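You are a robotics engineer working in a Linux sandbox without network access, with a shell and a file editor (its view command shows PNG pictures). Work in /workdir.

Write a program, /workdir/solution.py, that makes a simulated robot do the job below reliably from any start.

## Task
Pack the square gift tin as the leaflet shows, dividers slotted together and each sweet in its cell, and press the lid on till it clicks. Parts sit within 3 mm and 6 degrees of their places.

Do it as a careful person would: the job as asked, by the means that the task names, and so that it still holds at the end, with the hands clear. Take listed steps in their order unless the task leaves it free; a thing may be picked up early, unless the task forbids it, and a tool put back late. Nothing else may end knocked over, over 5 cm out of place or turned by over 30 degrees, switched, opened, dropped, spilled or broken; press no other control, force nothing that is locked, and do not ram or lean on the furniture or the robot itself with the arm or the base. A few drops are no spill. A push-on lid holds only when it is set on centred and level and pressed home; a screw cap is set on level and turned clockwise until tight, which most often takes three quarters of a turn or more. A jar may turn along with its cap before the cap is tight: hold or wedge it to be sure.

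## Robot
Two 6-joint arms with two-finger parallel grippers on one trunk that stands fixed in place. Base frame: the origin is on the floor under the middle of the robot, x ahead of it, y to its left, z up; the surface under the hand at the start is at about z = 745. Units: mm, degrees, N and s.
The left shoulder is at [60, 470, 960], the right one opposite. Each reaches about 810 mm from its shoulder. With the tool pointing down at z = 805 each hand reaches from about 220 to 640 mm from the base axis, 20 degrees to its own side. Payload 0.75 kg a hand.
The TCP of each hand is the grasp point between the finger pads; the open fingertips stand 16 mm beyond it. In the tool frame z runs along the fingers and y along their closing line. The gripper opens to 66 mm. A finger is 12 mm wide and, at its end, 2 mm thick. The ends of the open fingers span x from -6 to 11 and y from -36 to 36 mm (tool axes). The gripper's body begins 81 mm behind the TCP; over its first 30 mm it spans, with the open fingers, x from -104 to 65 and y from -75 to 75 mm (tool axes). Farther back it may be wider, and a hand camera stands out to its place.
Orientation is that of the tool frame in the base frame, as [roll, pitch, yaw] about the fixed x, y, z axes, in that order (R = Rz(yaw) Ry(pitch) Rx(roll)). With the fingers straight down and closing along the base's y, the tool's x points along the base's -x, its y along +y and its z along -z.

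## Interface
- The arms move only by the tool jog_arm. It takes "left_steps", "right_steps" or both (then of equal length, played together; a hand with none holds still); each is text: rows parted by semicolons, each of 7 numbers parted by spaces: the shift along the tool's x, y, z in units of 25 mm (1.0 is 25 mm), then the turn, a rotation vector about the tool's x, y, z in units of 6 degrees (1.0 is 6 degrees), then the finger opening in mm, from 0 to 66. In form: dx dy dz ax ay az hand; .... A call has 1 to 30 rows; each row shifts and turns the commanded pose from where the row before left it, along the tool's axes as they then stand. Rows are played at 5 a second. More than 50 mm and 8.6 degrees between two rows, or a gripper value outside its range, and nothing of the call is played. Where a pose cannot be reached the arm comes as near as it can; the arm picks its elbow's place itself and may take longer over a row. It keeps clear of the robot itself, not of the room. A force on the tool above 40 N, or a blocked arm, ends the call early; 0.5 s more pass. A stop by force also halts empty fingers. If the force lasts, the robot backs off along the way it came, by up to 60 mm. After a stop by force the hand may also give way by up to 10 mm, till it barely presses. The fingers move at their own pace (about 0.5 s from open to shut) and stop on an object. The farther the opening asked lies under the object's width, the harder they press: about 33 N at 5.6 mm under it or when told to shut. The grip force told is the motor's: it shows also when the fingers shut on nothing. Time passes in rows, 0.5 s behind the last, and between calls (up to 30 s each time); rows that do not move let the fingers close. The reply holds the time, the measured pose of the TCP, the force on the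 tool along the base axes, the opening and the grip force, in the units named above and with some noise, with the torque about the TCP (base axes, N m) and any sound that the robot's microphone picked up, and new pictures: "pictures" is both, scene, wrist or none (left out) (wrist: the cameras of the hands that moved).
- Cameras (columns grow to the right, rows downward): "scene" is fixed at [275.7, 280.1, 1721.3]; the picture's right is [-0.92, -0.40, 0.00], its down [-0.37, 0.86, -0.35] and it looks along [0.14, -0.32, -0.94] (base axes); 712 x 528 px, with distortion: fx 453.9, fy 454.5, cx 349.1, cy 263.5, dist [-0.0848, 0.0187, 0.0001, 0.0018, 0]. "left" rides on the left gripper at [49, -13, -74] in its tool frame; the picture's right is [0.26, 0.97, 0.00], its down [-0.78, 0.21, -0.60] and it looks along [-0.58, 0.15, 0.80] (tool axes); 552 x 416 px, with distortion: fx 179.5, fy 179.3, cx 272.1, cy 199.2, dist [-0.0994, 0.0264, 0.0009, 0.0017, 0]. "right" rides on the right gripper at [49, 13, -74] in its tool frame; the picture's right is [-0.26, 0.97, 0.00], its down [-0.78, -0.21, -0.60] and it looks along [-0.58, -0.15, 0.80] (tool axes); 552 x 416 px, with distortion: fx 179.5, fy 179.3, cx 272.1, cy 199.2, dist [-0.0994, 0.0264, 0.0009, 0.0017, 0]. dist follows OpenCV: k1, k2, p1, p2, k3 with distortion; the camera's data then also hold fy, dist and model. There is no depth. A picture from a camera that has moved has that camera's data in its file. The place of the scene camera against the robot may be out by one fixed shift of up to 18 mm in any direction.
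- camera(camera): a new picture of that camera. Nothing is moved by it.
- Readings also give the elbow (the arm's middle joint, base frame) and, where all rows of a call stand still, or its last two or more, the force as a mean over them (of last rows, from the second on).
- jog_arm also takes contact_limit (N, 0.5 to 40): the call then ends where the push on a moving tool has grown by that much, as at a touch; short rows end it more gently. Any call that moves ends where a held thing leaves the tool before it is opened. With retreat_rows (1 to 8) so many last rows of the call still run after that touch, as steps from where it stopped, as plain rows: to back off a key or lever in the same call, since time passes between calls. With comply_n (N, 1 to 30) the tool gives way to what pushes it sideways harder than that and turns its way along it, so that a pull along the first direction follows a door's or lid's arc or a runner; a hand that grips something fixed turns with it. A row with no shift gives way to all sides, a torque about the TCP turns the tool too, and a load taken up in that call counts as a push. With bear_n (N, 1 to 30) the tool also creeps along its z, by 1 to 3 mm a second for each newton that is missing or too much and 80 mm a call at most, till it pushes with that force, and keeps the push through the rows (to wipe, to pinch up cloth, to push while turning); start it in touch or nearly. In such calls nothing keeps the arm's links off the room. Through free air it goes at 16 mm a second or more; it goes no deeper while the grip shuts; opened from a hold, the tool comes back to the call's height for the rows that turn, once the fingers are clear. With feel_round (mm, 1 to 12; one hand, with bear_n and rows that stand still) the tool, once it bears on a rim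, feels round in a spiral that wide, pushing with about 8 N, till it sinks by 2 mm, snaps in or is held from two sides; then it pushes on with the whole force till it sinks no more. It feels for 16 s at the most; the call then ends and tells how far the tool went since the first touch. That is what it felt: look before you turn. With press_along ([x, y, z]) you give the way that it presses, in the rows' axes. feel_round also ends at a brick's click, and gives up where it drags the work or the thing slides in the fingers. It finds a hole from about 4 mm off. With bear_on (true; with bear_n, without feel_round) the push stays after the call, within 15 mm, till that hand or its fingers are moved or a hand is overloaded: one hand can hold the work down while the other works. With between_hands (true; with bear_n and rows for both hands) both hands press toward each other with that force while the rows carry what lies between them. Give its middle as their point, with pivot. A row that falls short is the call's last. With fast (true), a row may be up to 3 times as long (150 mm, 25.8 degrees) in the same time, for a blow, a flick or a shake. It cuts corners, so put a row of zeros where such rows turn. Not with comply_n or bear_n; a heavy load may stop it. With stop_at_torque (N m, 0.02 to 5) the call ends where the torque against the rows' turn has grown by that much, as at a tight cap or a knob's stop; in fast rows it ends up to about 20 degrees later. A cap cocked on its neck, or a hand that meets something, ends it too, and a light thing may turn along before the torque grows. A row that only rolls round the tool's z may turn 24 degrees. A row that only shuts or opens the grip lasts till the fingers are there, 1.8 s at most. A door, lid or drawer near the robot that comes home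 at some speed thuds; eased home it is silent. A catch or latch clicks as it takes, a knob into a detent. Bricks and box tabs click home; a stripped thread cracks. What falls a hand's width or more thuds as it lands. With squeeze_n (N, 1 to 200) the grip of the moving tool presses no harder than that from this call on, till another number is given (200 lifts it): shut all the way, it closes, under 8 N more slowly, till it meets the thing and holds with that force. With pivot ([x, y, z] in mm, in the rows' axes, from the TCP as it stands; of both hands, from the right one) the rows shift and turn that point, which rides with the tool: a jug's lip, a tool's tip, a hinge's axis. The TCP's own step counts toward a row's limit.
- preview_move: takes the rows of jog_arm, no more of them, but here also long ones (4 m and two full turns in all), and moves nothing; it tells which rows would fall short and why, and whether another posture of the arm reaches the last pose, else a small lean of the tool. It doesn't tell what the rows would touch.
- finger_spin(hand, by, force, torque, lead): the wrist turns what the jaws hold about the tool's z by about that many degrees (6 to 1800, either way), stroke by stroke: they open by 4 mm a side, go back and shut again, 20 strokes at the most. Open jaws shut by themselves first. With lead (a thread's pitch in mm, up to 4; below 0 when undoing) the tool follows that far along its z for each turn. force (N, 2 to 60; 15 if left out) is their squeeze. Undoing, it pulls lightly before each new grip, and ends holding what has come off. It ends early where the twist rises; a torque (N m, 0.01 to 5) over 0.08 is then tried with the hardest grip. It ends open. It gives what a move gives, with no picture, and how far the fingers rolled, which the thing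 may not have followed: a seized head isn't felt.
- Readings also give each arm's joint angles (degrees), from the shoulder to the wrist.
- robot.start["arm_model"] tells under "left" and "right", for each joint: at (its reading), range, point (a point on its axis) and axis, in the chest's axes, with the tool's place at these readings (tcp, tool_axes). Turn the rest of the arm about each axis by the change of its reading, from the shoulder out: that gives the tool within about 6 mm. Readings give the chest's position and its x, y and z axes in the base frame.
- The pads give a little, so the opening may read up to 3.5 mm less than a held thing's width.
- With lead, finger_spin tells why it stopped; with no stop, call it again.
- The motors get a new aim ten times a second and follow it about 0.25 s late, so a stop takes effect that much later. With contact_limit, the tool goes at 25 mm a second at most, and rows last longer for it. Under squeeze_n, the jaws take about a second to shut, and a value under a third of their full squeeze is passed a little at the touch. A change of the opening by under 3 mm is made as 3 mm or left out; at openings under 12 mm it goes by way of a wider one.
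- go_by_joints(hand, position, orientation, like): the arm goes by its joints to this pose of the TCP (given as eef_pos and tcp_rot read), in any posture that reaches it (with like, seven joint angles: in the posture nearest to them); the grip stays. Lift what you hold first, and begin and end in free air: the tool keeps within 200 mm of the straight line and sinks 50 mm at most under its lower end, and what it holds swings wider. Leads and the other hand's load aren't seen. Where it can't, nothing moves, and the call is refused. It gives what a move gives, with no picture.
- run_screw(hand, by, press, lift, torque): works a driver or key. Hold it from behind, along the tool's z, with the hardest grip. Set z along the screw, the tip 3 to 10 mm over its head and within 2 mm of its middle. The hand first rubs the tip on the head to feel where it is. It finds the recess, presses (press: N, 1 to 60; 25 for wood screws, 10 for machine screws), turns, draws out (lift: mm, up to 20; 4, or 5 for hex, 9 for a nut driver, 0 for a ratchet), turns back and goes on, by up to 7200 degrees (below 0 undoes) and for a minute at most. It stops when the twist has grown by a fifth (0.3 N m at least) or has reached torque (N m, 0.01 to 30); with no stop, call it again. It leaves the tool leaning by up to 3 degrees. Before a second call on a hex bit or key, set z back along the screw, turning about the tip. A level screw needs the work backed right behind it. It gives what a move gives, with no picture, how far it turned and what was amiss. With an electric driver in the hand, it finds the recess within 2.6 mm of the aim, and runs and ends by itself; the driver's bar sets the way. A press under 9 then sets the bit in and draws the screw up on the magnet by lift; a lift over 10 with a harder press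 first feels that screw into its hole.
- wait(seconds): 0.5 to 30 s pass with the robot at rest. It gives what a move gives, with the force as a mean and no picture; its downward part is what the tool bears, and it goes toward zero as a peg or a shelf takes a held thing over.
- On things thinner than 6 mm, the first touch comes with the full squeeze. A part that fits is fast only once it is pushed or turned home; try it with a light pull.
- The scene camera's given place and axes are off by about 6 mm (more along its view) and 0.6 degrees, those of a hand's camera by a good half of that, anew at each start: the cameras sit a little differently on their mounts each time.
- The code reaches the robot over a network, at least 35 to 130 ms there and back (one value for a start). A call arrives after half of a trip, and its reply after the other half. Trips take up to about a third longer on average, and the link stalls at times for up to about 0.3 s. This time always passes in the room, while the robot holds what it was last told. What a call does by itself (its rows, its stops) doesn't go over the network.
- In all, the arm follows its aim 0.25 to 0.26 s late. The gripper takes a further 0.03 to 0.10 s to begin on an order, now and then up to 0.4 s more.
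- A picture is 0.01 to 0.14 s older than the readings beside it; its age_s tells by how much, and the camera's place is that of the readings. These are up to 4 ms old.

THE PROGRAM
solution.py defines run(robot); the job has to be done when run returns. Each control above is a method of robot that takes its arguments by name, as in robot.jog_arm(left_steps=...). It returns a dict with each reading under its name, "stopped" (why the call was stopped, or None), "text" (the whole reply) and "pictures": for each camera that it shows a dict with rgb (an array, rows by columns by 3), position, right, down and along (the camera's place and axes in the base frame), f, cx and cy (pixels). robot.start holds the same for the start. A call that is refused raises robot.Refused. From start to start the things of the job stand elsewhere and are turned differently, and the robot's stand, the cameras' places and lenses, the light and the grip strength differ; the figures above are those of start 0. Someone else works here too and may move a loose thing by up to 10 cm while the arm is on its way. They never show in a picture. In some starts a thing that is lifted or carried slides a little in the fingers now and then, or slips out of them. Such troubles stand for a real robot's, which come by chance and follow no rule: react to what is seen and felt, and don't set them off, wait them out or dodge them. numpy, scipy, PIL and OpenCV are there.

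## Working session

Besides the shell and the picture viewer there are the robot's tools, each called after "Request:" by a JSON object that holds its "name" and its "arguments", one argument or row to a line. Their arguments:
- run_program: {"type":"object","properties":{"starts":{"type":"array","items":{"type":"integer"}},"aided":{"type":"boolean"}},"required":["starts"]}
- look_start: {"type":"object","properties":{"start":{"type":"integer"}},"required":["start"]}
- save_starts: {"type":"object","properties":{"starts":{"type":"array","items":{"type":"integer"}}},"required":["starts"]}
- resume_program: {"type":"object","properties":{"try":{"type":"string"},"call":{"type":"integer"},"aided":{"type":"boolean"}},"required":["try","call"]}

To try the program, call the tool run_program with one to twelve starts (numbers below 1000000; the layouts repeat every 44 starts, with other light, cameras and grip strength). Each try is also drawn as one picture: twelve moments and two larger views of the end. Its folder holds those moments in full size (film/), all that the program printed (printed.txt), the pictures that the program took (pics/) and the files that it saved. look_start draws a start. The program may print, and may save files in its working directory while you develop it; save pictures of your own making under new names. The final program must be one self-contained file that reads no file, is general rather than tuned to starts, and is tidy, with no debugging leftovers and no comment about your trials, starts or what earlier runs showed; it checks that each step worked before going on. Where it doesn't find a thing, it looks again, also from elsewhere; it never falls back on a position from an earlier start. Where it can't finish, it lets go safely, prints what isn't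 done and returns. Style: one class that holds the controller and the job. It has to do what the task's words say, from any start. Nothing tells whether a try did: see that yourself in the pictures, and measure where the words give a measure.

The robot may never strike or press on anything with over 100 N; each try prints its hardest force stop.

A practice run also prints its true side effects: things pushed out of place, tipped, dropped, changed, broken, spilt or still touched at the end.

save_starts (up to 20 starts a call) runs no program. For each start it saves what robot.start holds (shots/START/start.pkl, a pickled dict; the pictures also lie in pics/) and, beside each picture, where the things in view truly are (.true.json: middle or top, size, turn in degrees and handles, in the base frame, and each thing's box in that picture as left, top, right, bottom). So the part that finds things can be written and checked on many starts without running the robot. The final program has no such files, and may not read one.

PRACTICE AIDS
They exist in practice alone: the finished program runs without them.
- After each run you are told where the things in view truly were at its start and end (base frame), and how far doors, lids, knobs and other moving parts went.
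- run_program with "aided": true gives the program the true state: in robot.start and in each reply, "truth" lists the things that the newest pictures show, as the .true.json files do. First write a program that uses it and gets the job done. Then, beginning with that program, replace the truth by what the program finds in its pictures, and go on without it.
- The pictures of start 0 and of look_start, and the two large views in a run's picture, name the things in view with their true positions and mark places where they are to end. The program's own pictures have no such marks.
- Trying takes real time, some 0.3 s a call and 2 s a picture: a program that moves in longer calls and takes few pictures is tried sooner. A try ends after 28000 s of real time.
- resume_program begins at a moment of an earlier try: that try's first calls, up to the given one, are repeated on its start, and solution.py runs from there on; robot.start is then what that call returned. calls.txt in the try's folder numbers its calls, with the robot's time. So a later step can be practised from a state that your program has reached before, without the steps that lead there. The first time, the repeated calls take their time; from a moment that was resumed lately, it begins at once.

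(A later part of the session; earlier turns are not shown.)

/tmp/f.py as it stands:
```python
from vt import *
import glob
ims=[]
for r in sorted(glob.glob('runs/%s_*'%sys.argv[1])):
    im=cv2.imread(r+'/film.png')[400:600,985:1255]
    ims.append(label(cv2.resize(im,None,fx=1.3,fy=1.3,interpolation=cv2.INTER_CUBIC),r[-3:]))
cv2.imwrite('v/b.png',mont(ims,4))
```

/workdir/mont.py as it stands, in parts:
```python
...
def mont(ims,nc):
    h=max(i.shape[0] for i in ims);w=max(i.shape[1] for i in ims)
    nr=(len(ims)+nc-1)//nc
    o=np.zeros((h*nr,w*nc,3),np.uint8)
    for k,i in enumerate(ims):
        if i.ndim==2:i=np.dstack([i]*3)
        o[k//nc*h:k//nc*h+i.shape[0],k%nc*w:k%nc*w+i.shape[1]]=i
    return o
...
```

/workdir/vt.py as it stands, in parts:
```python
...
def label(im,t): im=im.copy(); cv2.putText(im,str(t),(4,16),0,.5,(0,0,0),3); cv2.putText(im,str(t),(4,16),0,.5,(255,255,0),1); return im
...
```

Request:
{"name": "run_program", "arguments": {
  "starts": [252,254,256,258,260,262,264,266,268,269,273,274]
}}

```text
start 252: the program ran to its end; ended at 1485 s after 794 calls; force stops 0; side effects: none; picture: runs/047_start252/film.png
truly, at the start (base frame, mm): square gift tin middle [545.0, -46.0, 772.0], turned 175.0 degrees; card divider middle [280.0, 141.0, 767.0], turned -94.0 degrees; card divider middle [320.0, 138.0, 767.0], turned -94.0 degrees; card divider middle [360.0, 135.0, 767.0], turned -94.0 degrees; card divider middle [400.0, 132.0, 767.0], turned -94.0 degrees; pecan fudge square middle [351.0, -253.0, 762.0], turned -102.0 degrees; pecan fudge square middle [406.0, -350.0, 762.0], turned -95.0 degrees; pecan fudge square middle [478.0, -264.0, 762.0], turned -88.0 degrees; pecan fudge square middle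 [467.0, -384.0, 762.0], turned -102.0 degrees; snowball cookie middle [345.0, -313.0, 765.0], turned -95.0 degrees; snowball cookie middle [412.0, -287.0, 765.0], turned -88.0 degrees; snowball cookie middle [473.0, -324.0, 765.0], turned -102.0 degrees; snowball cookie middle [534.0, -362.0, 765.0], turned -95.0 degrees; blondie square middle [340.0, -372.0, 758.0], turned -88.0 degrees; blondie square middle [539.0, -298.0, 758.0], turned -102.0 degrees; square tin lid middle [543.0, 292.0, 767.0], turned 93.0 degrees
truly, at the end (base frame, mm): square gift tin middle [316.0, -47.0, 772.0], turned 179.0 degrees; square tin lid middle [316.0, -47.0, 808.0], turned 89.0 degrees; green gumdrop middle [362.0, 506.0, 770.0], turned -90.0 degrees; lollipop middle [482.0, 512.0, 781.0], turned -90.0 degrees; red gumdrop middle [422.0, 506.0, 770.0], turned -90.0 degrees; yellow gumdrop middle [392.0, 554.0, 770.0], turned -90.0 degrees; oblong serving dish middle [441.0, -321.0, 750.0], turned -95.0 degrees; lollipop middle [547.0, 512.0, 781.0], turned -90.0 degrees; candy board middle [462.0, 530.0, 754.0], turned -90.0 degrees; peppermint stick middle [514.0, 555.0, 768.0], turned -90.0 degrees; green tree cookie middle [402.0, 650.0, 788.0], turned -90.0 degrees; green tree cookie middle [452.0, 650.0, 788.0], turned -90.0 degrees; white tree cookie middle [502.0, 650.0, 796.0], turned -90.0 degrees; short slotted holder middle [477.0, 650.0, 753.0], turned -90.0 degrees; white tree cookie middle [552.0, 650.0, 796.0], turned -90.0 degrees; divider holder middle [340.0, 137.0, 753.0], turned -94.0 degrees
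Trying again: the blondie is not where it was.
The tin is packed and its lid has clicked.

start 254: the program ran to its end; ended at 1422 s after 750 calls; force stops 0; side effects: none; picture: runs/047_start254/film.png
truly, at the start (base frame, mm): square gift tin middle [464.0, -58.0, 772.0], turned -72.0 degrees; card divider middle [382.0, 205.0, 767.0], turned -95.0 degrees; card divider middle [422.0, 201.0, 767.0], turned -95.0 degrees; card divider middle [462.0, 198.0, 767.0], turned -95.0 degrees; card divider middle [502.0, 195.0, 767.0], turned -95.0 degrees; pecan fudge square middle [410.0, -290.0, 762.0], turned -86.0 degrees; pecan fudge square middle [490.0, -368.0, 762.0], turned -79.0 degrees; pecan fudge square middle [535.0, -265.0, 762.0], turned -72.0 degrees; pecan fudge square middle [559.0, -383.0, 762.0], turned -86.0 degrees; snowball cookie middle [421.0, -349.0, 765.0], turned -79.0 degrees; snowball cookie middle [478.0, -305.0, 765.0], turned -72.0 degrees; snowball cookie middle [547.0, -324.0, 765.0], turned -86.0 degrees; snowball cookie middle [616.0, -343.0, 765.0], turned -79.0 degrees; blondie square middle [433.0, -408.0, 758.0], turned -72.0 degrees; blondie square middle [603.0, -280.0, 758.0], turned -86.0 degrees; square tin lid middle [710.0, 326.0, 767.0], turned -147.0 degrees
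truly, at the end (base frame, mm): square gift tin middle [412.0, 0.0, 772.0], turned -91.0 degrees; square tin lid middle [412.0, 0.0, 808.0], turned 179.0 degrees; green gumdrop middle [462.0, 506.0, 770.0], turned -90.0 degrees; red gumdrop middle [522.0, 506.0, 770.0], turned -90.0 degrees; yellow gumdrop middle [492.0, 554.0, 770.0], turned -90.0 degrees; lollipop middle [582.0, 512.0, 781.0], turned -90.0 degrees; oblong serving dish middle [516.0, -330.0, 750.0], turned -79.0 degrees; candy board middle [562.0, 530.0, 754.0], turned -90.0 degrees; divider holder middle [441.0, 200.0, 753.0], turned -95.0 degrees; green tree cookie middle [502.0, 650.0, 788.0], turned -90.0 degrees; lollipop middle [647.0, 512.0, 781.0], turned -90.0 degrees; peppermint stick middle [614.0, 555.0, 768.0], turned -90.0 degrees; green tree cookie middle [552.0, 650.0, 788.0], turned -90.0 degrees; white tree cookie middle [602.0, 650.0, 796.0], turned -90.0 degrees; short slotted holder middle [577.0, 650.0, 753.0], turned -90.0 degrees; white tree cookie middle [652.0, 650.0, 796.0], turned -90.0 degrees
Trying again: the blondie is not where it was.
The tin is packed and its lid has clicked.

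start 256: the program ran to its end; ended at 1268 s after 704 calls; force stops 0; side effects: none; picture: runs/047_start256/film.png
truly, at the start (base frame, mm): square gift tin middle [488.0, 0.0, 772.0], turned 80.0 degrees; card divider middle [302.0, 234.0, 767.0], turned -66.0 degrees; card divider middle [338.0, 251.0, 767.0], turned -66.0 degrees; card divider middle [375.0, 267.0, 767.0], turned -66.0 degrees; card divider middle [412.0, 283.0, 767.0], turned -66.0 degrees; pecan fudge square middle [384.0, -246.0, 762.0], turned -89.0 degrees; pecan fudge square middle [460.0, -328.0, 762.0], turned -82.0 degrees; pecan fudge square middle [510.0, -228.0, 762.0], turned -75.0 degrees; pecan fudge square middle [527.0, -346.0, 762.0], turned -89.0 degrees; snowball cookie middle [392.0, -305.0, 765.0], turned -82.0 degrees; snowball cookie middle [451.0, -265.0, 765.0], turned -75.0 degrees; snowball cookie middle [519.0, -287.0, 765.0], turned -89.0 degrees; snowball cookie middle [587.0, -310.0, 765.0], turned -82.0 degrees; blondie square middle [401.0, -365.0, 758.0], turned -75.0 degrees; blondie square middle [578.0, -246.0, 758.0], turned -89.0 degrees; square tin lid middle [614.0, 260.0, 767.0], turned -91.0 degrees
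truly, at the end (base frame, mm): square gift tin middle [333.0, -10.0, 772.0], turned 89.0 degrees; square tin lid middle [333.0, -10.0, 808.0], turned -91.0 degrees; green gumdrop middle [362.0, 506.0, 770.0], turned -90.0 degrees; lollipop middle [482.0, 512.0, 781.0], turned -90.0 degrees; red gumdrop middle [422.0, 506.0, 770.0], turned -90.0 degrees; yellow gumdrop middle [392.0, 554.0, 770.0], turned -90.0 degrees; lollipop middle [547.0, 512.0, 781.0], turned -90.0 degrees; candy board middle [462.0, 530.0, 754.0], turned -90.0 degrees; divider holder middle [356.0, 259.0, 753.0], turned -66.0 degrees; peppermint stick middle [514.0, 555.0, 768.0], turned -90.0 degrees; green tree cookie middle [402.0, 650.0, 788.0], turned -90.0 degrees; oblong serving dish middle [487.0, -292.0, 750.0], turned -82.0 degrees; green tree cookie middle [452.0, 650.0, 788.0], turned -90.0 degrees; white tree cookie middle [502.0, 650.0, 796.0], turned -90.0 degrees; short slotted holder middle [477.0, 650.0, 753.0], turned -90.0 degrees; white tree cookie middle [552.0, 650.0, 796.0], turned -90.0 degrees
The tin is packed and its lid has clicked.

start 258: the program ran to its end; ended at 1393 s after 800 calls; force stops 0; side effects: none; picture: runs/047_start258/film.png
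truly, at the start (base frame, mm): square gift tin middle [520.0, -9.0, 772.0], turned -33.0 degrees; card divider middle [306.0, 284.0, 767.0], turned -105.0 degrees; card divider middle [344.0, 273.0, 767.0], turned -105.0 degrees; card divider middle [383.0, 263.0, 767.0], turned -105.0 degrees; card divider middle [422.0, 253.0, 767.0], turned -105.0 degrees; pecan fudge square middle [339.0, -270.0, 762.0], turned -95.0 degrees; pecan fudge square middle [406.0, -359.0, 762.0], turned -88.0 degrees; pecan fudge square middle [467.0, -265.0, 762.0], turned -81.0 degrees; pecan fudge square middle [471.0, -385.0, 762.0], turned -95.0 degrees; snowball cookie middle [341.0, -330.0, 765.0], turned -88.0 degrees; snowball cookie middle [404.0, -295.0, 765.0], turned -81.0 degrees; snowball cookie middle [469.0, -325.0, 765.0], turned -95.0 degrees; snowball cookie middle [534.0, -355.0, 765.0], turned -88.0 degrees; blondie square middle [343.0, -389.0, 758.0], turned -81.0 degrees; blondie square middle [532.0, -291.0, 758.0], turned -95.0 degrees; square tin lid middle [621.0, 270.0, 767.0], turned -178.0 degrees
truly, at the end (base frame, mm): square gift tin middle [334.0, -11.0, 772.0], turned 0.0 degrees; square tin lid middle [334.0, -11.0, 808.0], turned -180.0 degrees; green gumdrop middle [362.0, 506.0, 770.0], turned -90.0 degrees; lollipop middle [482.0, 512.0, 781.0], turned -90.0 degrees; red gumdrop middle [422.0, 506.0, 770.0], turned -90.0 degrees; yellow gumdrop middle [392.0, 554.0, 770.0], turned -90.0 degrees; oblong serving dish middle [437.0, -326.0, 750.0], turned -88.0 degrees; lollipop middle [547.0, 512.0, 781.0], turned -90.0 degrees; candy board middle [462.0, 530.0, 754.0], turned -90.0 degrees; divider holder middle [363.0, 269.0, 753.0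], turned -105.0 degrees; peppermint stick middle [514.0, 555.0, 768.0], turned -90.0 degrees; green tree cookie middle [402.0, 650.0, 788.0], turned -90.0 degrees; green tree cookie middle [452.0, 650.0, 788.0], turned -90.0 degrees; white tree cookie middle [502.0, 650.0, 796.0], turned -90.0 degrees; short slotted holder middle [477.0, 650.0, 753.0], turned -90.0 degrees; white tree cookie middle [552.0, 650.0, 796.0], turned -90.0 degrees
Trying again: the fudge is not where it was.
The tin is packed and its lid has clicked.

start 260: the program ran to its end; ended at 1327 s after 707 calls; force stops 0; side effects: none; picture: runs/047_start260/film.png
truly, at the start (base frame, mm): square gift tin middle [488.0, -91.0, 772.0], turned -174.0 degrees; card divider middle [412.0, 194.0, 767.0], turned -93.0 degrees; card divider middle [452.0, 192.0, 767.0], turned -93.0 degrees; card divider middle [492.0, 190.0, 767.0], turned -93.0 degrees; card divider middle [532.0, 188.0, 767.0], turned -93.0 degrees; pecan fudge square middle [487.0, -264.0, 762.0], turned -99.0 degrees; pecan fudge square middle [549.0, -357.0, 762.0], turned -92.0 degrees; pecan fudge square middle [615.0, -267.0, 762.0], turned -85.0 degrees; pecan fudge square middle [612.0, -387.0, 762.0], turned -99.0 degrees; snowball cookie middle [485.0, -324.0, 765.0], turned -92.0 degrees; snowball cookie middle [550.0, -294.0, 765.0], turned -85.0 degrees; snowball cookie middle [613.0, -327.0, 765.0], turned -99.0 degrees; snowball cookie middle [676.0, -361.0, 765.0], turned -92.0 degrees; blondie square middle [484.0, -384.0, 758.0], turned -85.0 degrees; blondie square middle [678.0, -297.0, 758.0], turned -99.0 degrees; square tin lid middle [667.0, 230.0, 767.0], turned -90.0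 degrees
truly, at the end (base frame, mm): square gift tin middle [409.0, -3.0, 772.0], turned 179.0 degrees; square tin lid middle [409.0, -3.0, 808.0], turned -91.0 degrees; green gumdrop middle [462.0, 506.0, 770.0], turned -90.0 degrees; red gumdrop middle [522.0, 506.0, 770.0], turned -90.0 degrees; yellow gumdrop middle [492.0, 554.0, 770.0], turned -90.0 degrees; lollipop middle [582.0, 512.0, 781.0], turned -90.0 degrees; candy board middle [562.0, 530.0, 754.0], turned -90.0 degrees; green tree cookie middle [502.0, 650.0, 788.0], turned -90.0 degrees; oblong serving dish middle [581.0, -326.0, 750.0], turned -92.0 degrees; lollipop middle [647.0, 512.0, 781.0], turned -90.0 degrees; divider holder middle [470.0, 192.0, 753.0], turned -93.0 degrees; peppermint stick middle [614.0, 555.0, 768.0], turned -90.0 degrees; green tree cookie middle [552.0, 650.0, 788.0], turned -90.0 degrees; white tree cookie middle [602.0, 650.0, 796.0], turned -90.0 degrees; short slotted holder middle [577.0, 650.0, 753.0], turned -90.0 degrees; white tree cookie middle [652.0, 650.0, 796.0], turned -90.0 degrees
The tin is packed and its lid has clicked.

start 262: the program ran to its end; ended at 1391 s after 757 calls; force stops 0; side effects: none; picture: runs/047_start262/film.png
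truly, at the start (base frame, mm): square gift tin middle [501.0, 4.0, 772.0], turned 97.0 degrees; card divider middle [372.0, 242.0, 767.0], turned -99.0 degrees; card divider middle [412.0, 235.0, 767.0], turned -99.0 degrees; card divider middle [451.0, 228.0, 767.0], turned -99.0 degrees; card divider middle [491.0, 222.0, 767.0], turned -99.0 degrees; pecan fudge square middle [409.0, -279.0, 762.0], turned -78.0 degrees; pecan fudge square middle [499.0, -346.0, 762.0], turned -71.0 degrees; pecan fudge square middle [531.0, -238.0, 762.0], turned -64.0 degrees; pecan fudge square middle [569.0, -352.0, 762.0], turned -78.0 degrees; snowball cookie middle [428.0, -336.0, 765.0], turned -71.0 degrees; snowball cookie middle [479.0, -285.0, 765.0], turned -64.0 degrees; snowball cookie middle [550.0, -295.0, 765.0], turned -78.0 degrees; snowball cookie middle [621.0, -305.0, 765.0], turned -71.0 degrees; blondie square middle [448.0, -393.0, 758.0], turned -64.0 degrees; blondie square middle [600.0, -244.0, 758.0], turned -78.0 degrees; square tin lid middle [668.0, 274.0, 767.0], turned 5.0 degrees
truly, at the end (base frame, mm): square gift tin middle [372.0, 24.0, 772.0], turned 93.0 degrees; square tin lid middle [372.0, 24.0, 808.0], turned 3.0 degrees; green gumdrop middle [412.0, 506.0, 770.0], turned -90.0 degrees; red gumdrop middle [472.0, 506.0, 770.0], turned -90.0 degrees; yellow gumdrop middle [442.0, 554.0, 770.0], turned -90.0 degrees; lollipop middle [532.0, 512.0, 781.0], turned -90.0 degrees; candy board middle [512.0, 530.0, 754.0], turned -90.0 degrees; oblong serving dish middle [519.0, -305.0, 750.0], turned -71.0 degrees; lollipop middle [597.0, 512.0, 781.0], turned -90.0 degrees; divider holder middle [431.0, 232.0, 753.0], turned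 -99.0 degrees; green tree cookie middle [452.0, 650.0, 788.0], turned -90.0 degrees; peppermint stick middle [564.0, 555.0, 768.0], turned -90.0 degrees; green tree cookie middle [502.0, 650.0, 788.0], turned -90.0 degrees; white tree cookie middle [552.0, 650.0, 796.0], turned -90.0 degrees; short slotted holder middle [527.0, 650.0, 753.0], turned -90.0 degrees; white tree cookie middle [602.0, 650.0, 796.0], turned -90.0 degrees
The tin is packed and its lid has clicked.

start 264: the program ran to its end; ended at 1456 s after 783 calls; force stops 0; side effects: none; picture: runs/047_start264/film.png
truly, at the start (base frame, mm): square gift tin middle [523.0, 2.0, 772.0], turned -34.0 degrees; card divider middle [297.0, 256.0, 767.0], turned -70.0 degrees; card divider middle [334.0, 270.0, 767.0], turned -70.0 degrees; card divider middle [372.0, 284.0, 767.0], turned -70.0 degrees; card divider middle [410.0, 298.0, 767.0], turned -70.0 degrees; pecan fudge square middle [360.0, -211.0, 762.0], turned -101.0 degrees; pecan fudge square middle [417.0, -307.0, 762.0], turned -94.0 degrees; pecan fudge square middle [488.0, -220.0, 762.0], turned -87.0 degrees; pecan fudge square middle [479.0, -340.0, 762.0], turned -101.0 degrees; snowball cookie middle [355.0, -270.0, 765.0], turned -94.0 degrees; snowball cookie middle [422.0, -243.0, 765.0], turned -87.0 degrees; snowball cookie middle [483.0, -280.0, 765.0], turned -101.0 degrees; snowball cookie middle [544.0, -317.0, 765.0], turned -94.0 degrees; blondie square middle [351.0, -330.0, 758.0], turned -87.0 degrees; blondie square middle [549.0, -253.0, 758.0], turned -101.0 degrees; square tin lid middle [564.0, 267.0, 767.0], turned -93.0 degrees
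truly, at the end (base frame, mm): square gift tin middle [358.0, 7.0, 772.0], turned 1.0 degrees; square tin lid middle [358.0, 7.0, 808.0], turned -89.0 degrees; green gumdrop middle [362.0, 556.0, 770.0], turned -90.0 degrees; lollipop middle [482.0, 562.0, 781.0], turned -90.0 degrees; red gumdrop middle [422.0, 556.0, 770.0], turned -90.0 degrees; yellow gumdrop middle [392.0, 604.0, 770.0], turned -90.0 degrees; divider holder middle [350.0, 275.0, 753.0], turned -69.0 degrees; lollipop middle [547.0, 562.0, 781.0], turned -90.0 degrees; candy board middle [462.0, 580.0, 754.0], turned -90.0 degrees; oblong serving dish middle [451.0, -278.0, 750.0], turned -94.0 degrees; peppermint stick middle [514.0, 605.0, 768.0], turned -90.0 degrees; green tree cookie middle [402.0, 700.0, 788.0], turned -90.0 degrees; green tree cookie middle [452.0, 700.0, 788.0], turned -90.0 degrees; white tree cookie middle [502.0, 700.0, 796.0], turned -90.0 degrees; short slotted holder middle [477.0, 700.0, 753.0], turned -90.0 degrees; white tree cookie middle [552.0, 700.0, 796.0], turned -90.0 degrees
Trying again: the left arm's move ended early (stopped in row 6 (left hand): the held thing left the tool; the commanded pose is now the measured one).
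The tin is packed and its lid has clicked.

start 266: the program ran to its end; ended at 1541 s after 883 calls; force stops 0; side effects: none; picture: runs/047_start266/film.png
truly, at the start (base frame, mm): square gift tin middle [470.0, 125.0, 772.0], turned -92.0 degrees; card divider middle [346.0, 358.0, 767.0], turned -106.0 degrees; card divider middle [385.0, 347.0, 767.0], turned -106.0 degrees; card divider middle [423.0, 336.0, 767.0], turned -106.0 degrees; card divider middle [461.0, 324.0, 767.0], turned -106.0 degrees; pecan fudge square middle [330.0, -105.0, 762.0], turned -78.0 degrees; pecan fudge square middle [420.0, -172.0, 762.0], turned -71.0 degrees; pecan fudge square middle [452.0, -64.0, 762.0], turned -64.0 degrees; pecan fudge square middle [490.0, -178.0, 762.0], turned -78.0 degrees; snowball cookie middle [350.0, -162.0, 765.0], turned -71.0 degrees; snowball cookie middle [400.0, -111.0, 765.0], turned -64.0 degrees; snowball cookie middle [471.0, -121.0, 765.0], turned -78.0 degrees; snowball cookie middle [542.0, -131.0, 765.0], turned -71.0 degrees; blondie square middle [369.0, -219.0, 758.0], turned -64.0 degrees; blondie square middle [521.0, -71.0, 758.0], turned -78.0 degrees; square tin lid middle [698.0, 427.0, 767.0], turned -160.0 degrees
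truly, at the end (base frame, mm): square gift tin middle [331.0, 100.0, 772.0], turned -90.0 degrees; square tin lid middle [331.0, 100.0, 808.0], turned -180.0 degrees; divider holder middle [403.0, 342.0, 753.0], turned -106.0 degrees; green gumdrop middle [362.0, 656.0, 770.0], turned -90.0 degrees; lollipop middle [482.0, 662.0, 781.0], turned -90.0 degrees; red gumdrop middle [422.0, 656.0, 770.0], turned -90.0 degrees; lollipop middle [547.0, 662.0, 781.0], turned -90.0 degrees; yellow gumdrop middle [392.0, 704.0, 770.0], turned -90.0 degrees; candy board middle [462.0, 680.0, 754.0], turned -90.0 degrees; peppermint stick middle [514.0, 705.0, 768.0], turned -90.0 degrees; oblong serving dish middle [441.0, -132.0, 750.0], turned -71.0 degrees; green tree cookie middle [402.0, 800.0, 788.0], turned -90.0 degrees; green tree cookie middle [452.0, 800.0, 788.0], turned -90.0 degrees
The tin is packed and its lid has clicked.

start 268: the program ran to its end; ended at 1410 s after 780 calls; force stops 0; side effects: none; picture: runs/047_start268/film.png
truly, at the start (base frame, mm): square gift tin middle [474.0, 56.0, 772.0], turned 1.0 degrees; card divider middle [402.0, 268.0, 767.0], turned -80.0 degrees; card divider middle [442.0, 275.0, 767.0], turned -80.0 degrees; card divider middle [481.0, 282.0, 767.0], turned -80.0 degrees; card divider middle [520.0, 289.0, 767.0], turned -80.0 degrees; pecan fudge square middle [449.0, -123.0, 762.0], turned -112.0 degrees; pecan fudge square middle [487.0, -229.0, 762.0], turned -105.0 degrees; pecan fudge square middle [572.0, -156.0, 762.0], turned -98.0 degrees; pecan fudge square middle [541.0, -272.0, 762.0], turned -112.0 degrees; snowball cookie middle [433.0, -181.0, 765.0], turned -105.0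 degrees; snowball cookie middle [503.0, -167.0, 765.0], turned -98.0 degrees; snowball cookie middle [557.0, -214.0, 765.0], turned -112.0 degrees; snowball cookie middle [610.0, -262.0, 765.0], turned -105.0 degrees; blondie square middle [418.0, -239.0, 758.0], turned -98.0 degrees; blondie square middle [627.0, -200.0, 758.0], turned -112.0 degrees; square tin lid middle [661.0, 310.0, 767.0], turned -93.0 degrees
truly, at the end (base frame, mm): square gift tin middle [415.0, 56.0, 772.0], turned 2.0 degrees; square tin lid middle [415.0, 56.0, 808.0], turned -88.0 degrees; green gumdrop middle [462.0, 556.0, 770.0], turned -90.0 degrees; divider holder middle [460.0, 279.0, 753.0], turned -80.0 degrees; red gumdrop middle [522.0, 556.0, 770.0], turned -90.0 degrees; yellow gumdrop middle [492.0, 604.0, 770.0], turned -90.0 degrees; lollipop middle [582.0, 562.0, 781.0], turned -90.0 degrees; candy board middle [562.0, 580.0, 754.0], turned -90.0 degrees; lollipop middle [647.0, 562.0, 781.0], turned -90.0 degrees; oblong serving dish middle [526.0, -206.0, 750.0], turned -105.0 degrees; green tree cookie middle [502.0, 700.0, 788.0], turned -90.0 degrees; peppermint stick middle [614.0, 605.0, 768.0], turned -90.0 degrees; green tree cookie middle [552.0, 700.0, 788.0], turned -90.0 degrees; white tree cookie middle [602.0, 700.0, 796.0], turned -90.0 degrees; short slotted holder middle [577.0, 700.0, 753.0], turned -90.0 degrees
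The tin is packed and its lid has clicked.

start 269: the program ran to its end; ended at 1488 s after 834 calls; force stops 0; side effects: none; picture: runs/047_start269/film.png
truly, at the start (base frame, mm): square gift tin middle [454.0, 76.0, 772.0], turned -14.0 degrees; card divider middle [281.0, 310.0, 767.0], turned -84.0 degrees; card divider middle [320.0, 314.0, 767.0], turned -84.0 degrees; card divider middle [360.0, 319.0, 767.0], turned -84.0 degrees; card divider middle [400.0, 323.0, 767.0], turned -84.0 degrees; pecan fudge square middle [407.0, -132.0, 762.0], turned -111.0 degrees; pecan fudge square middle [447.0, -237.0, 762.0], turned -104.0 degrees; pecan fudge square middle [531.0, -163.0, 762.0], turned -97.0 degrees; pecan fudge square middle [502.0, -279.0, 762.0], turned -111.0 degrees; snowball cookie middle [393.0, -190.0, 765.0], turned -104.0 degrees; snowball cookie middle [462.0, -175.0, 765.0], turned -97.0 degrees; snowball cookie middle [517.0, -221.0, 765.0], turned -111.0 degrees; snowball cookie middle [571.0, -268.0, 765.0], turned -104.0 degrees; blondie square middle [378.0, -249.0, 758.0], turned -97.0 degrees; blondie square middle [587.0, -206.0, 758.0], turned -111.0 degrees; square tin lid middle [550.0, 316.0, 767.0], turned -90.0 degrees
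truly, at the end (base frame, mm): square gift tin middle [335.0, 41.0, 772.0], turned 0.0 degrees; square tin lid middle [335.0, 41.0, 808.0], turned -90.0 degrees; divider holder middle [339.0, 316.0, 753.0], turned -84.0 degrees; green gumdrop middle [362.0, 606.0, 770.0], turned -90.0 degrees; lollipop middle [482.0, 612.0, 781.0], turned -90.0 degrees; red gumdrop middle [422.0, 606.0, 770.0], turned -90.0 degrees; yellow gumdrop middle [392.0, 654.0, 770.0], turned -90.0 degrees; lollipop middle [547.0, 612.0, 781.0], turned -90.0 degrees; candy board middle [462.0, 630.0, 754.0], turned -90.0 degrees; oblong serving dish middle [486.0, -214.0, 750.0], turned -104.0 degrees; peppermint stick middle [514.0, 655.0, 768.0], turned -90.0 degrees; green tree cookie middle [402.0, 750.0, 788.0], turned -90.0 degrees; green tree cookie middle [452.0, 750.0, 788.0], turned -90.0 degrees; white tree cookie middle [502.0, 750.0, 796.0], turned -90.0 degrees; short slotted holder middle [477.0, 750.0, 753.0], turned -90.0 degrees; white tree cookie middle [552.0, 750.0, 796.0], turned -90.0 degrees
Trying again: the right arm's move ended early (stopped in row 10 (right hand): the held thing left the tool; the commanded pose is now the measured one).
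The tin is packed and its lid has clicked.

start 273: the program ran to its end; ended at 1252 s after 691 calls; force stops 0; side effects: none; picture: runs/047_start273/film.png
truly, at the start (base frame, mm): square gift tin middle [427.0, -123.0, 772.0], turned -91.0 degrees; card divider middle [288.0, 194.0, 767.0], turned -87.0 degrees; card divider middle [327.0, 196.0, 767.0], turned -87.0 degrees; card divider middle [367.0, 198.0, 767.0], turned -87.0 degrees; card divider middle [407.0, 200.0, 767.0], turned -87.0 degrees; pecan fudge square middle [410.0, -321.0, 762.0], turned -92.0 degrees; pecan fudge square middle [481.0, -407.0, 762.0], turned -85.0 degrees; pecan fudge square middle [537.0, -310.0, 762.0], turned -78.0 degrees; pecan fudge square middle [548.0, -429.0, 762.0], turned -92.0 degrees; snowball cookie middle [415.0, -381.0, 765.0], turned -85.0 degrees; snowball cookie middle [476.0, -343.0, 765.0], turned -78.0 degrees; snowball cookie middle [542.0, -370.0, 765.0], turned -92.0 degrees; snowball cookie middle [609.0, -396.0, 765.0], turned -85.0 degrees; blondie square middle [420.0, -440.0, 758.0], turned -78.0 degrees; blondie square middle [603.0, -332.0, 758.0], turned -92.0 degrees; square tin lid middle [543.0, 118.0, 767.0], turned -88.0 degrees
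truly, at the end (base frame, mm): square gift tin middle [329.0, -13.0, 772.0], turned -89.0 degrees; square tin lid middle [329.0, -13.0, 808.0], turned -89.0 degrees; green gumdrop middle [362.0, 456.0, 770.0], turned -90.0 degrees; lollipop middle [482.0, 462.0, 781.0], turned -90.0 degrees; red gumdrop middle [422.0, 456.0, 770.0], turned -90.0 degrees; yellow gumdrop middle [392.0, 504.0, 770.0], turned -90.0 degrees; candy board middle [462.0, 480.0, 754.0], turned -90.0 degrees; lollipop middle [547.0, 462.0, 781.0], turned -90.0 degrees; green tree cookie middle [402.0, 600.0, 788.0], turned -90.0 degrees; peppermint stick middle [514.0, 505.0, 768.0], turned -90.0 degrees; green tree cookie middle [452.0, 600.0, 788.0], turned -90.0 degrees; oblong serving dish middle [511.0, -372.0, 750.0], turned -85.0 degrees; white tree cookie middle [502.0, 600.0, 796.0], turned -90.0 degrees; short slotted holder middle [477.0, 600.0, 753.0], turned -90.0 degrees; white tree cookie middle [552.0, 600.0, 796.0], turned -90.0 degrees; divider holder middle [346.0, 198.0, 753.0], turned -87.0 degrees
The tin is packed and its lid has clicked.

start 274: the program ran to its end; ended at 1367 s after 772 calls; force stops 0; side effects: none; picture: runs/047_start274/film.png
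truly, at the start (base frame, mm): square gift tin middle [550.0, 34.0, 772.0], turned -63.0 degrees; card divider middle [396.0, 319.0, 767.0], turned -93.0 degrees; card divider middle [435.0, 317.0, 767.0], turned -93.0 degrees; card divider middle [475.0, 314.0, 767.0], turned -93.0 degrees; card divider middle [515.0, 312.0, 767.0], turned -93.0 degrees; pecan fudge square middle [485.0, -197.0, 762.0], turned -94.0 degrees; pecan fudge square middle [553.0, -286.0, 762.0], turned -87.0 degrees; pecan fudge square middle [613.0, -191.0, 762.0], turned -80.0 degrees; pecan fudge square middle [618.0, -311.0, 762.0], turned -94.0 degrees; snowball cookie middle [488.0, -257.0, 765.0], turned -87.0 degrees; snowball cookie middle [550.0, -222.0, 765.0], turned -80.0 degrees; snowball cookie middle [615.0, -251.0, 765.0], turned -94.0 degrees; snowball cookie middle [681.0, -280.0, 765.0], turned -87.0 degrees; blondie square middle [490.0, -317.0, 758.0], turned -80.0 degrees; blondie square middle [678.0, -216.0, 758.0], turned -94.0 degrees; square tin lid middle [650.0, 330.0, 767.0], turned -94.0 degrees
truly, at the end (base frame, mm): square gift tin middle [412.0, 26.0, 772.0], turned -91.0 degrees; square tin lid middle [412.0, 26.0, 808.0], turned -91.0 degrees; green gumdrop middle [462.0, 556.0, 770.0], turned -90.0 degrees; divider holder middle [454.0, 316.0, 753.0], turned -94.0 degrees; red gumdrop middle [522.0, 556.0, 770.0], turned -90.0 degrees; yellow gumdrop middle [492.0, 604.0, 770.0], turned -90.0 degrees; lollipop middle [582.0, 562.0, 781.0], turned -90.0 degrees; candy board middle [562.0, 580.0, 754.0], turned -90.0 degrees; lollipop middle [647.0, 562.0, 781.0], turned -90.0 degrees; green tree cookie middle [502.0, 700.0, 788.0], turned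 -90.0 degrees; peppermint stick middle [614.0, 605.0, 768.0], turned -90.0 degrees; oblong serving dish middle [583.0, -253.0, 750.0], turned -87.0 degrees; green tree cookie middle [552.0, 700.0, 788.0], turned -90.0 degrees; white tree cookie middle [602.0, 700.0, 796.0], turned -90.0 degrees; short slotted holder middle [577.0, 700.0, 753.0], turned -90.0 degrees
The tin is packed and its lid has clicked.
```

```bash
cd /workdir && python chk.py 047 x; PYTHONPATH=.:$PYTHONPATH python /tmp/f.py 047; cat > /tmp/g.py <<'E'
from vt import *
import glob,os
ims=[]
for r in sorted(glob.glob('runs/04[67]_*')):
    msg=[l for l in open(r+'/printed.txt') if l.startswith('Trying')]
    if not msg: continue
    C=[l.split() for l in open(r+'/calls.txt')]
    w=next(i for i,c in enumerate(C) if c[-1]=='wait'); k=sum(c[-1]=='camera' for c in C[:w])
    P=sorted((p for p in glob.glob(r+'/pics/*.png') if not os.path.basename(p).startswith('000')),key=lambda p:int(os.path.basename(p).split('_')[0]))
    t='slip' if 'left the tool' in msg[0] else msg[0].split()[3]+' missing'
    ims.append(label(cv2.imread(P[k-1])[:300,76:476],r[-3:]+' '+t))
cv2.imwrite('v/c.png',mont(ims,4))
E
PYTHONPATH=.:$PYTHONPATH python /tmp/g.py; cmp solution.py final_046.py && cmp solution.py runs/047_start274/solution.py && echo same
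```

```text
252 views 8 guides 19 WORST 1.1 mm 2.8 deg | c0.9/2 c0.6/0 c0.5/1 c0.4/1 b0.8/0 b1.1/1 f0.9/0 f0.8/1 f1.0/3 f0.6/0 s0.7/0 s0.4/0 s0.5/0 s1.1/0
254 views 8 guides 25 WORST 1.8 mm 1.1 deg | c0.1/1 c0.4/1 c0.3/1 c0.4/1 b0.5/0 b1.1/0 f1.1/1 f1.0/1 f0.9/0 f0.8/0 s1.8/0 s0.4/0 s0.6/0 s0.6/0
256 views 8 guides 26 WORST 1.4 mm 1.7 deg | c0.2/1 c0.2/0 c0.8/1 c0.4/2 b0.9/0 b1.2/0 f1.2/0 f1.2/1 f0.7/1 f0.2/1 s0.4/0 s0.4/0 s0.5/0 s1.4/0
258 views 8 guides 19 WORST 1.2 mm 3.1 deg | c0.4/1 c0.6/1 c0.6/2 c0.1/3 b0.7/0 b1.2/0 f0.4/0 f0.3/0 f0.6/3 f0.2/0 s1.0/0 s1.0/0 s0.1/0 s0.6/0
260 views 8 guides 20 WORST 1.4 mm 2.4 deg | c0.5/1 c0.1/1 c0.6/1 c0.6/2 b1.2/0 b1.1/0 f0.7/1 f1.0/1 f1.0/0 f0.3/1 s1.4/0 s1.3/0 s0.2/0 s1.1/0
262 views 8 guides 16 WORST 1.2 mm 1.6 deg | c0.6/1 c0.3/1 c0.4/1 c0.2/2 b0.8/0 b1.2/0 f0.5/1 f0.5/2 f0.4/1 f0.2/1 s0.6/0 s0.7/0 s0.9/0 s1.0/0
264 views 8 guides 12 WORST 1.7 mm 2.2 deg | c0.3/1 c0.4/0 c0.2/2 c0.1/1 b0.3/0 b1.0/0 f0.4/1 f1.1/0 f1.7/0 f0.2/1 s0.2/0 s0.4/0 s0.7/0 s0.3/0
266 views 8 guides 25 WORST 1.7 mm 0.6 deg | c0.4/0 c0.1/1 c0.7/1 c1.1/0 b1.3/0 b1.2/0 f0.9/0 f1.0/1 f1.5/0 f0.5/0 s0.4/0 s1.7/0 s0.5/0 s0.8/0
268 views 8 guides 16 WORST 1.3 mm 1.4 deg | c0.6/1 c0.5/0 c0.1/1 c0.3/1 b0.7/1 b0.9/0 f0.3/1 f0.6/1 f1.1/0 f0.6/0 s0.4/0 s0.2/0 s1.3/0 s0.6/0
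269 views 8 guides 16 WORST 1.2 mm 3.5 deg | c0.5/0 c0.0/0 c0.2/3 c0.5/1 b0.8/0 b0.8/0 f0.3/0 f1.0/0 f0.1/1 f1.1/0 s0.2/0 s0.7/0 s0.6/0 s1.2/0
273 views 8 guides 26 WORST 1.5 mm 1.0 deg | c0.4/1 c0.2/0 c0.5/1 c0.6/1 b0.2/0 b0.7/0 f0.4/1 f1.2/1 f0.9/0 f1.5/0 s1.5/0 s0.4/0 s0.2/0 s0.3/0
274 views 8 guides 25 WORST 1.3 mm 0.8 deg | c0.4/1 c0.8/1 c0.3/0 c0.7/0 b0.8/0 b0.9/0 f1.0/0 f0.9/0 f1.1/0 f0.4/1 s1.3/0 s0.1/0 s0.6/0 s1.0/0
same
```

View /workdir/v/a.png

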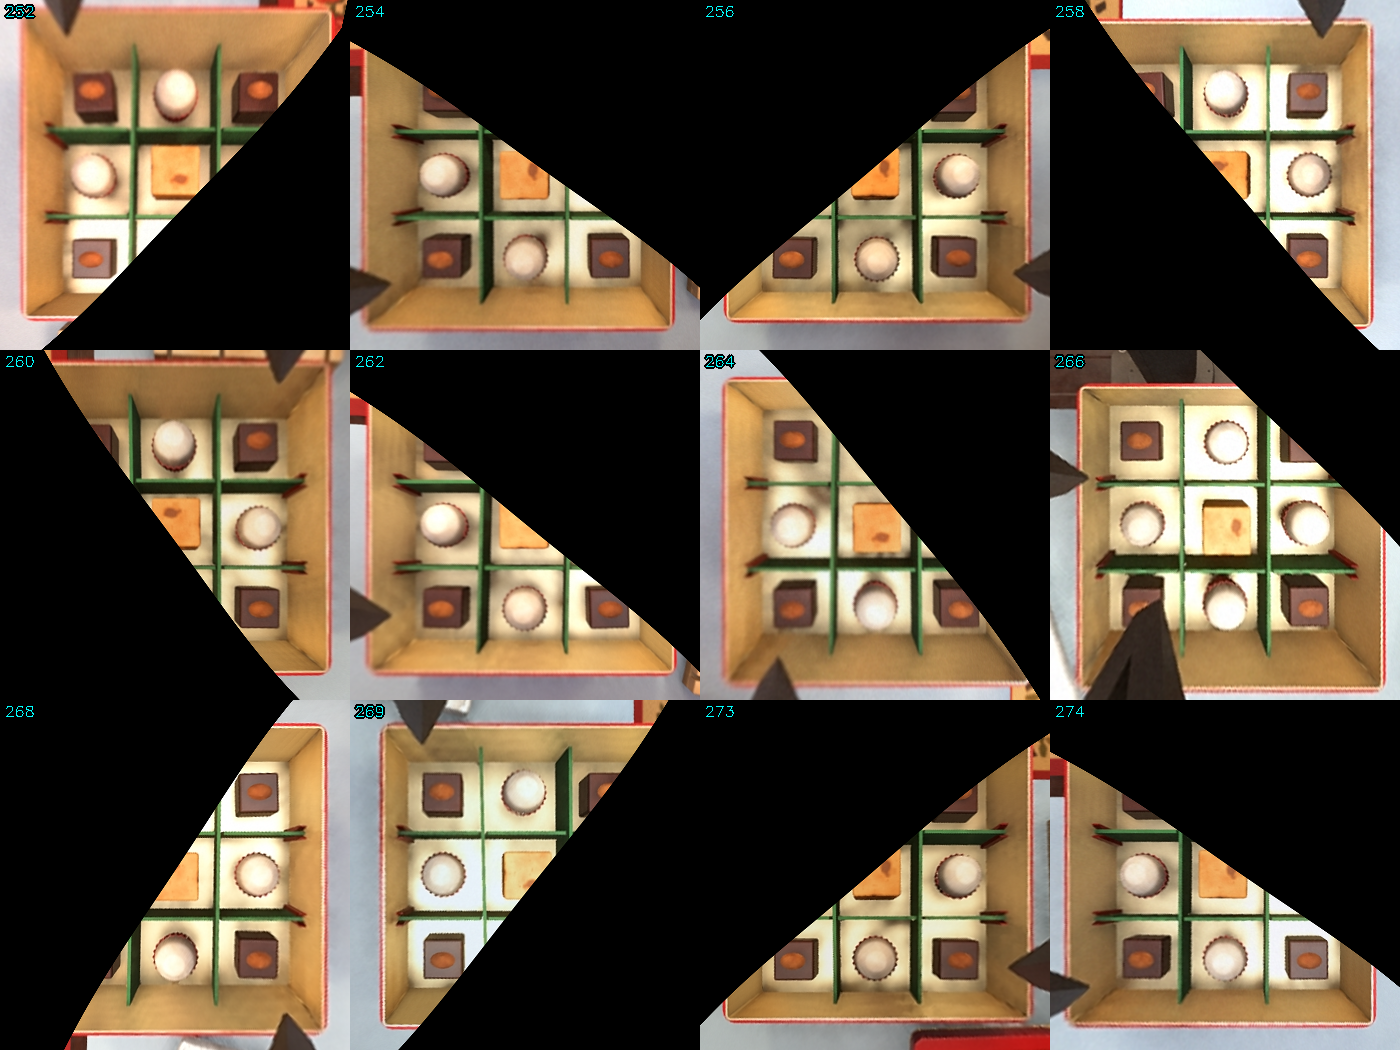

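View /workdir/v/b.png

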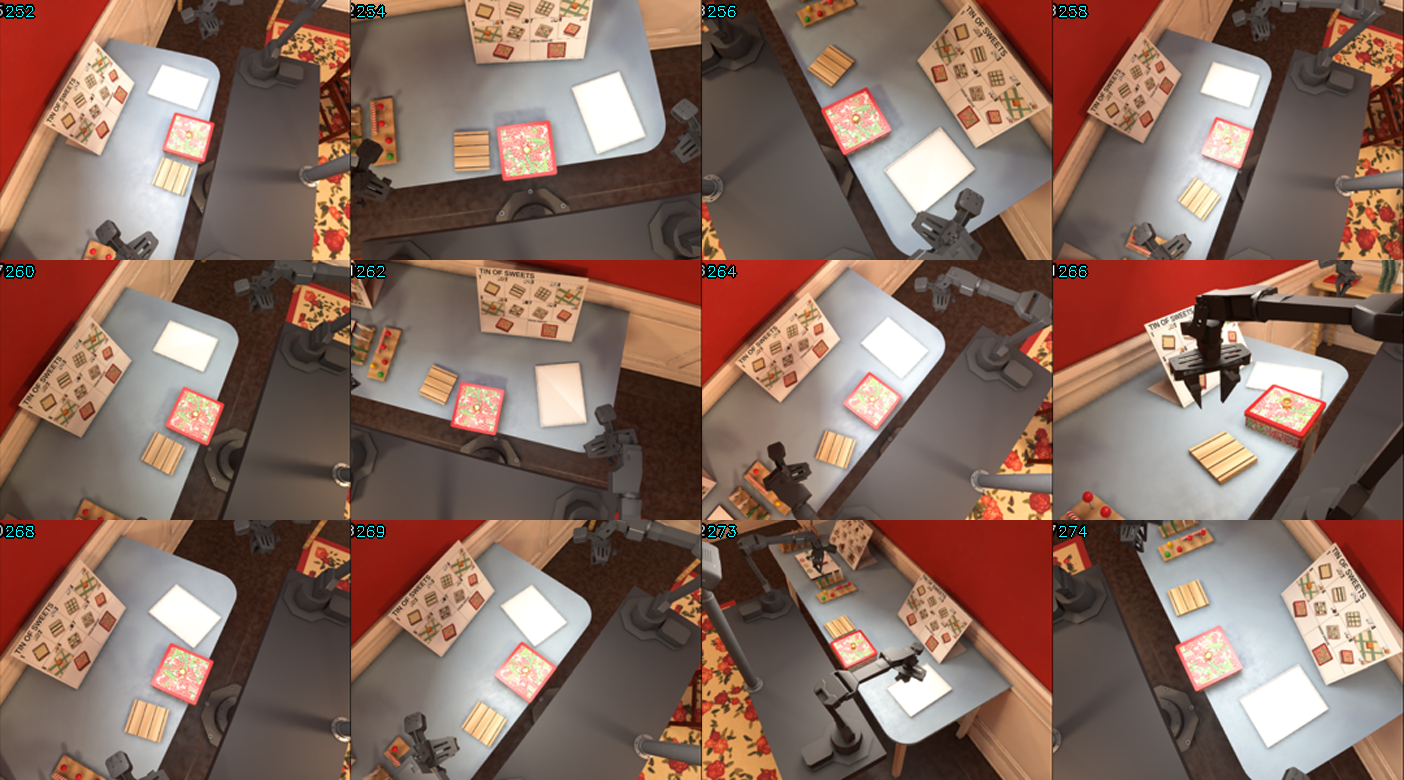

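View /workdir/v/c.png

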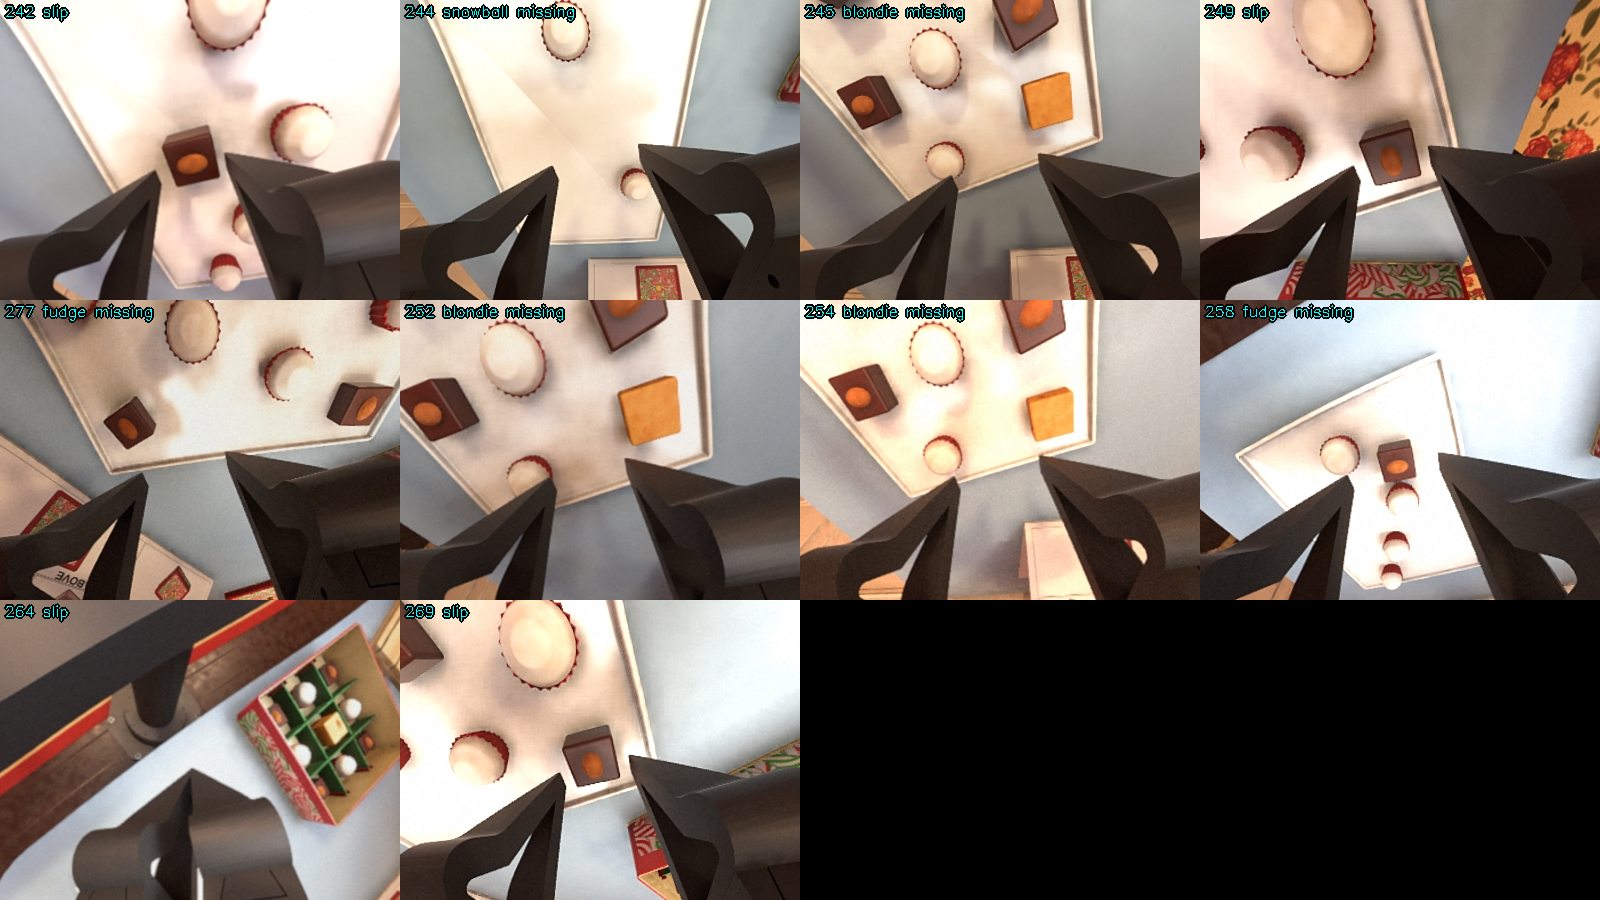

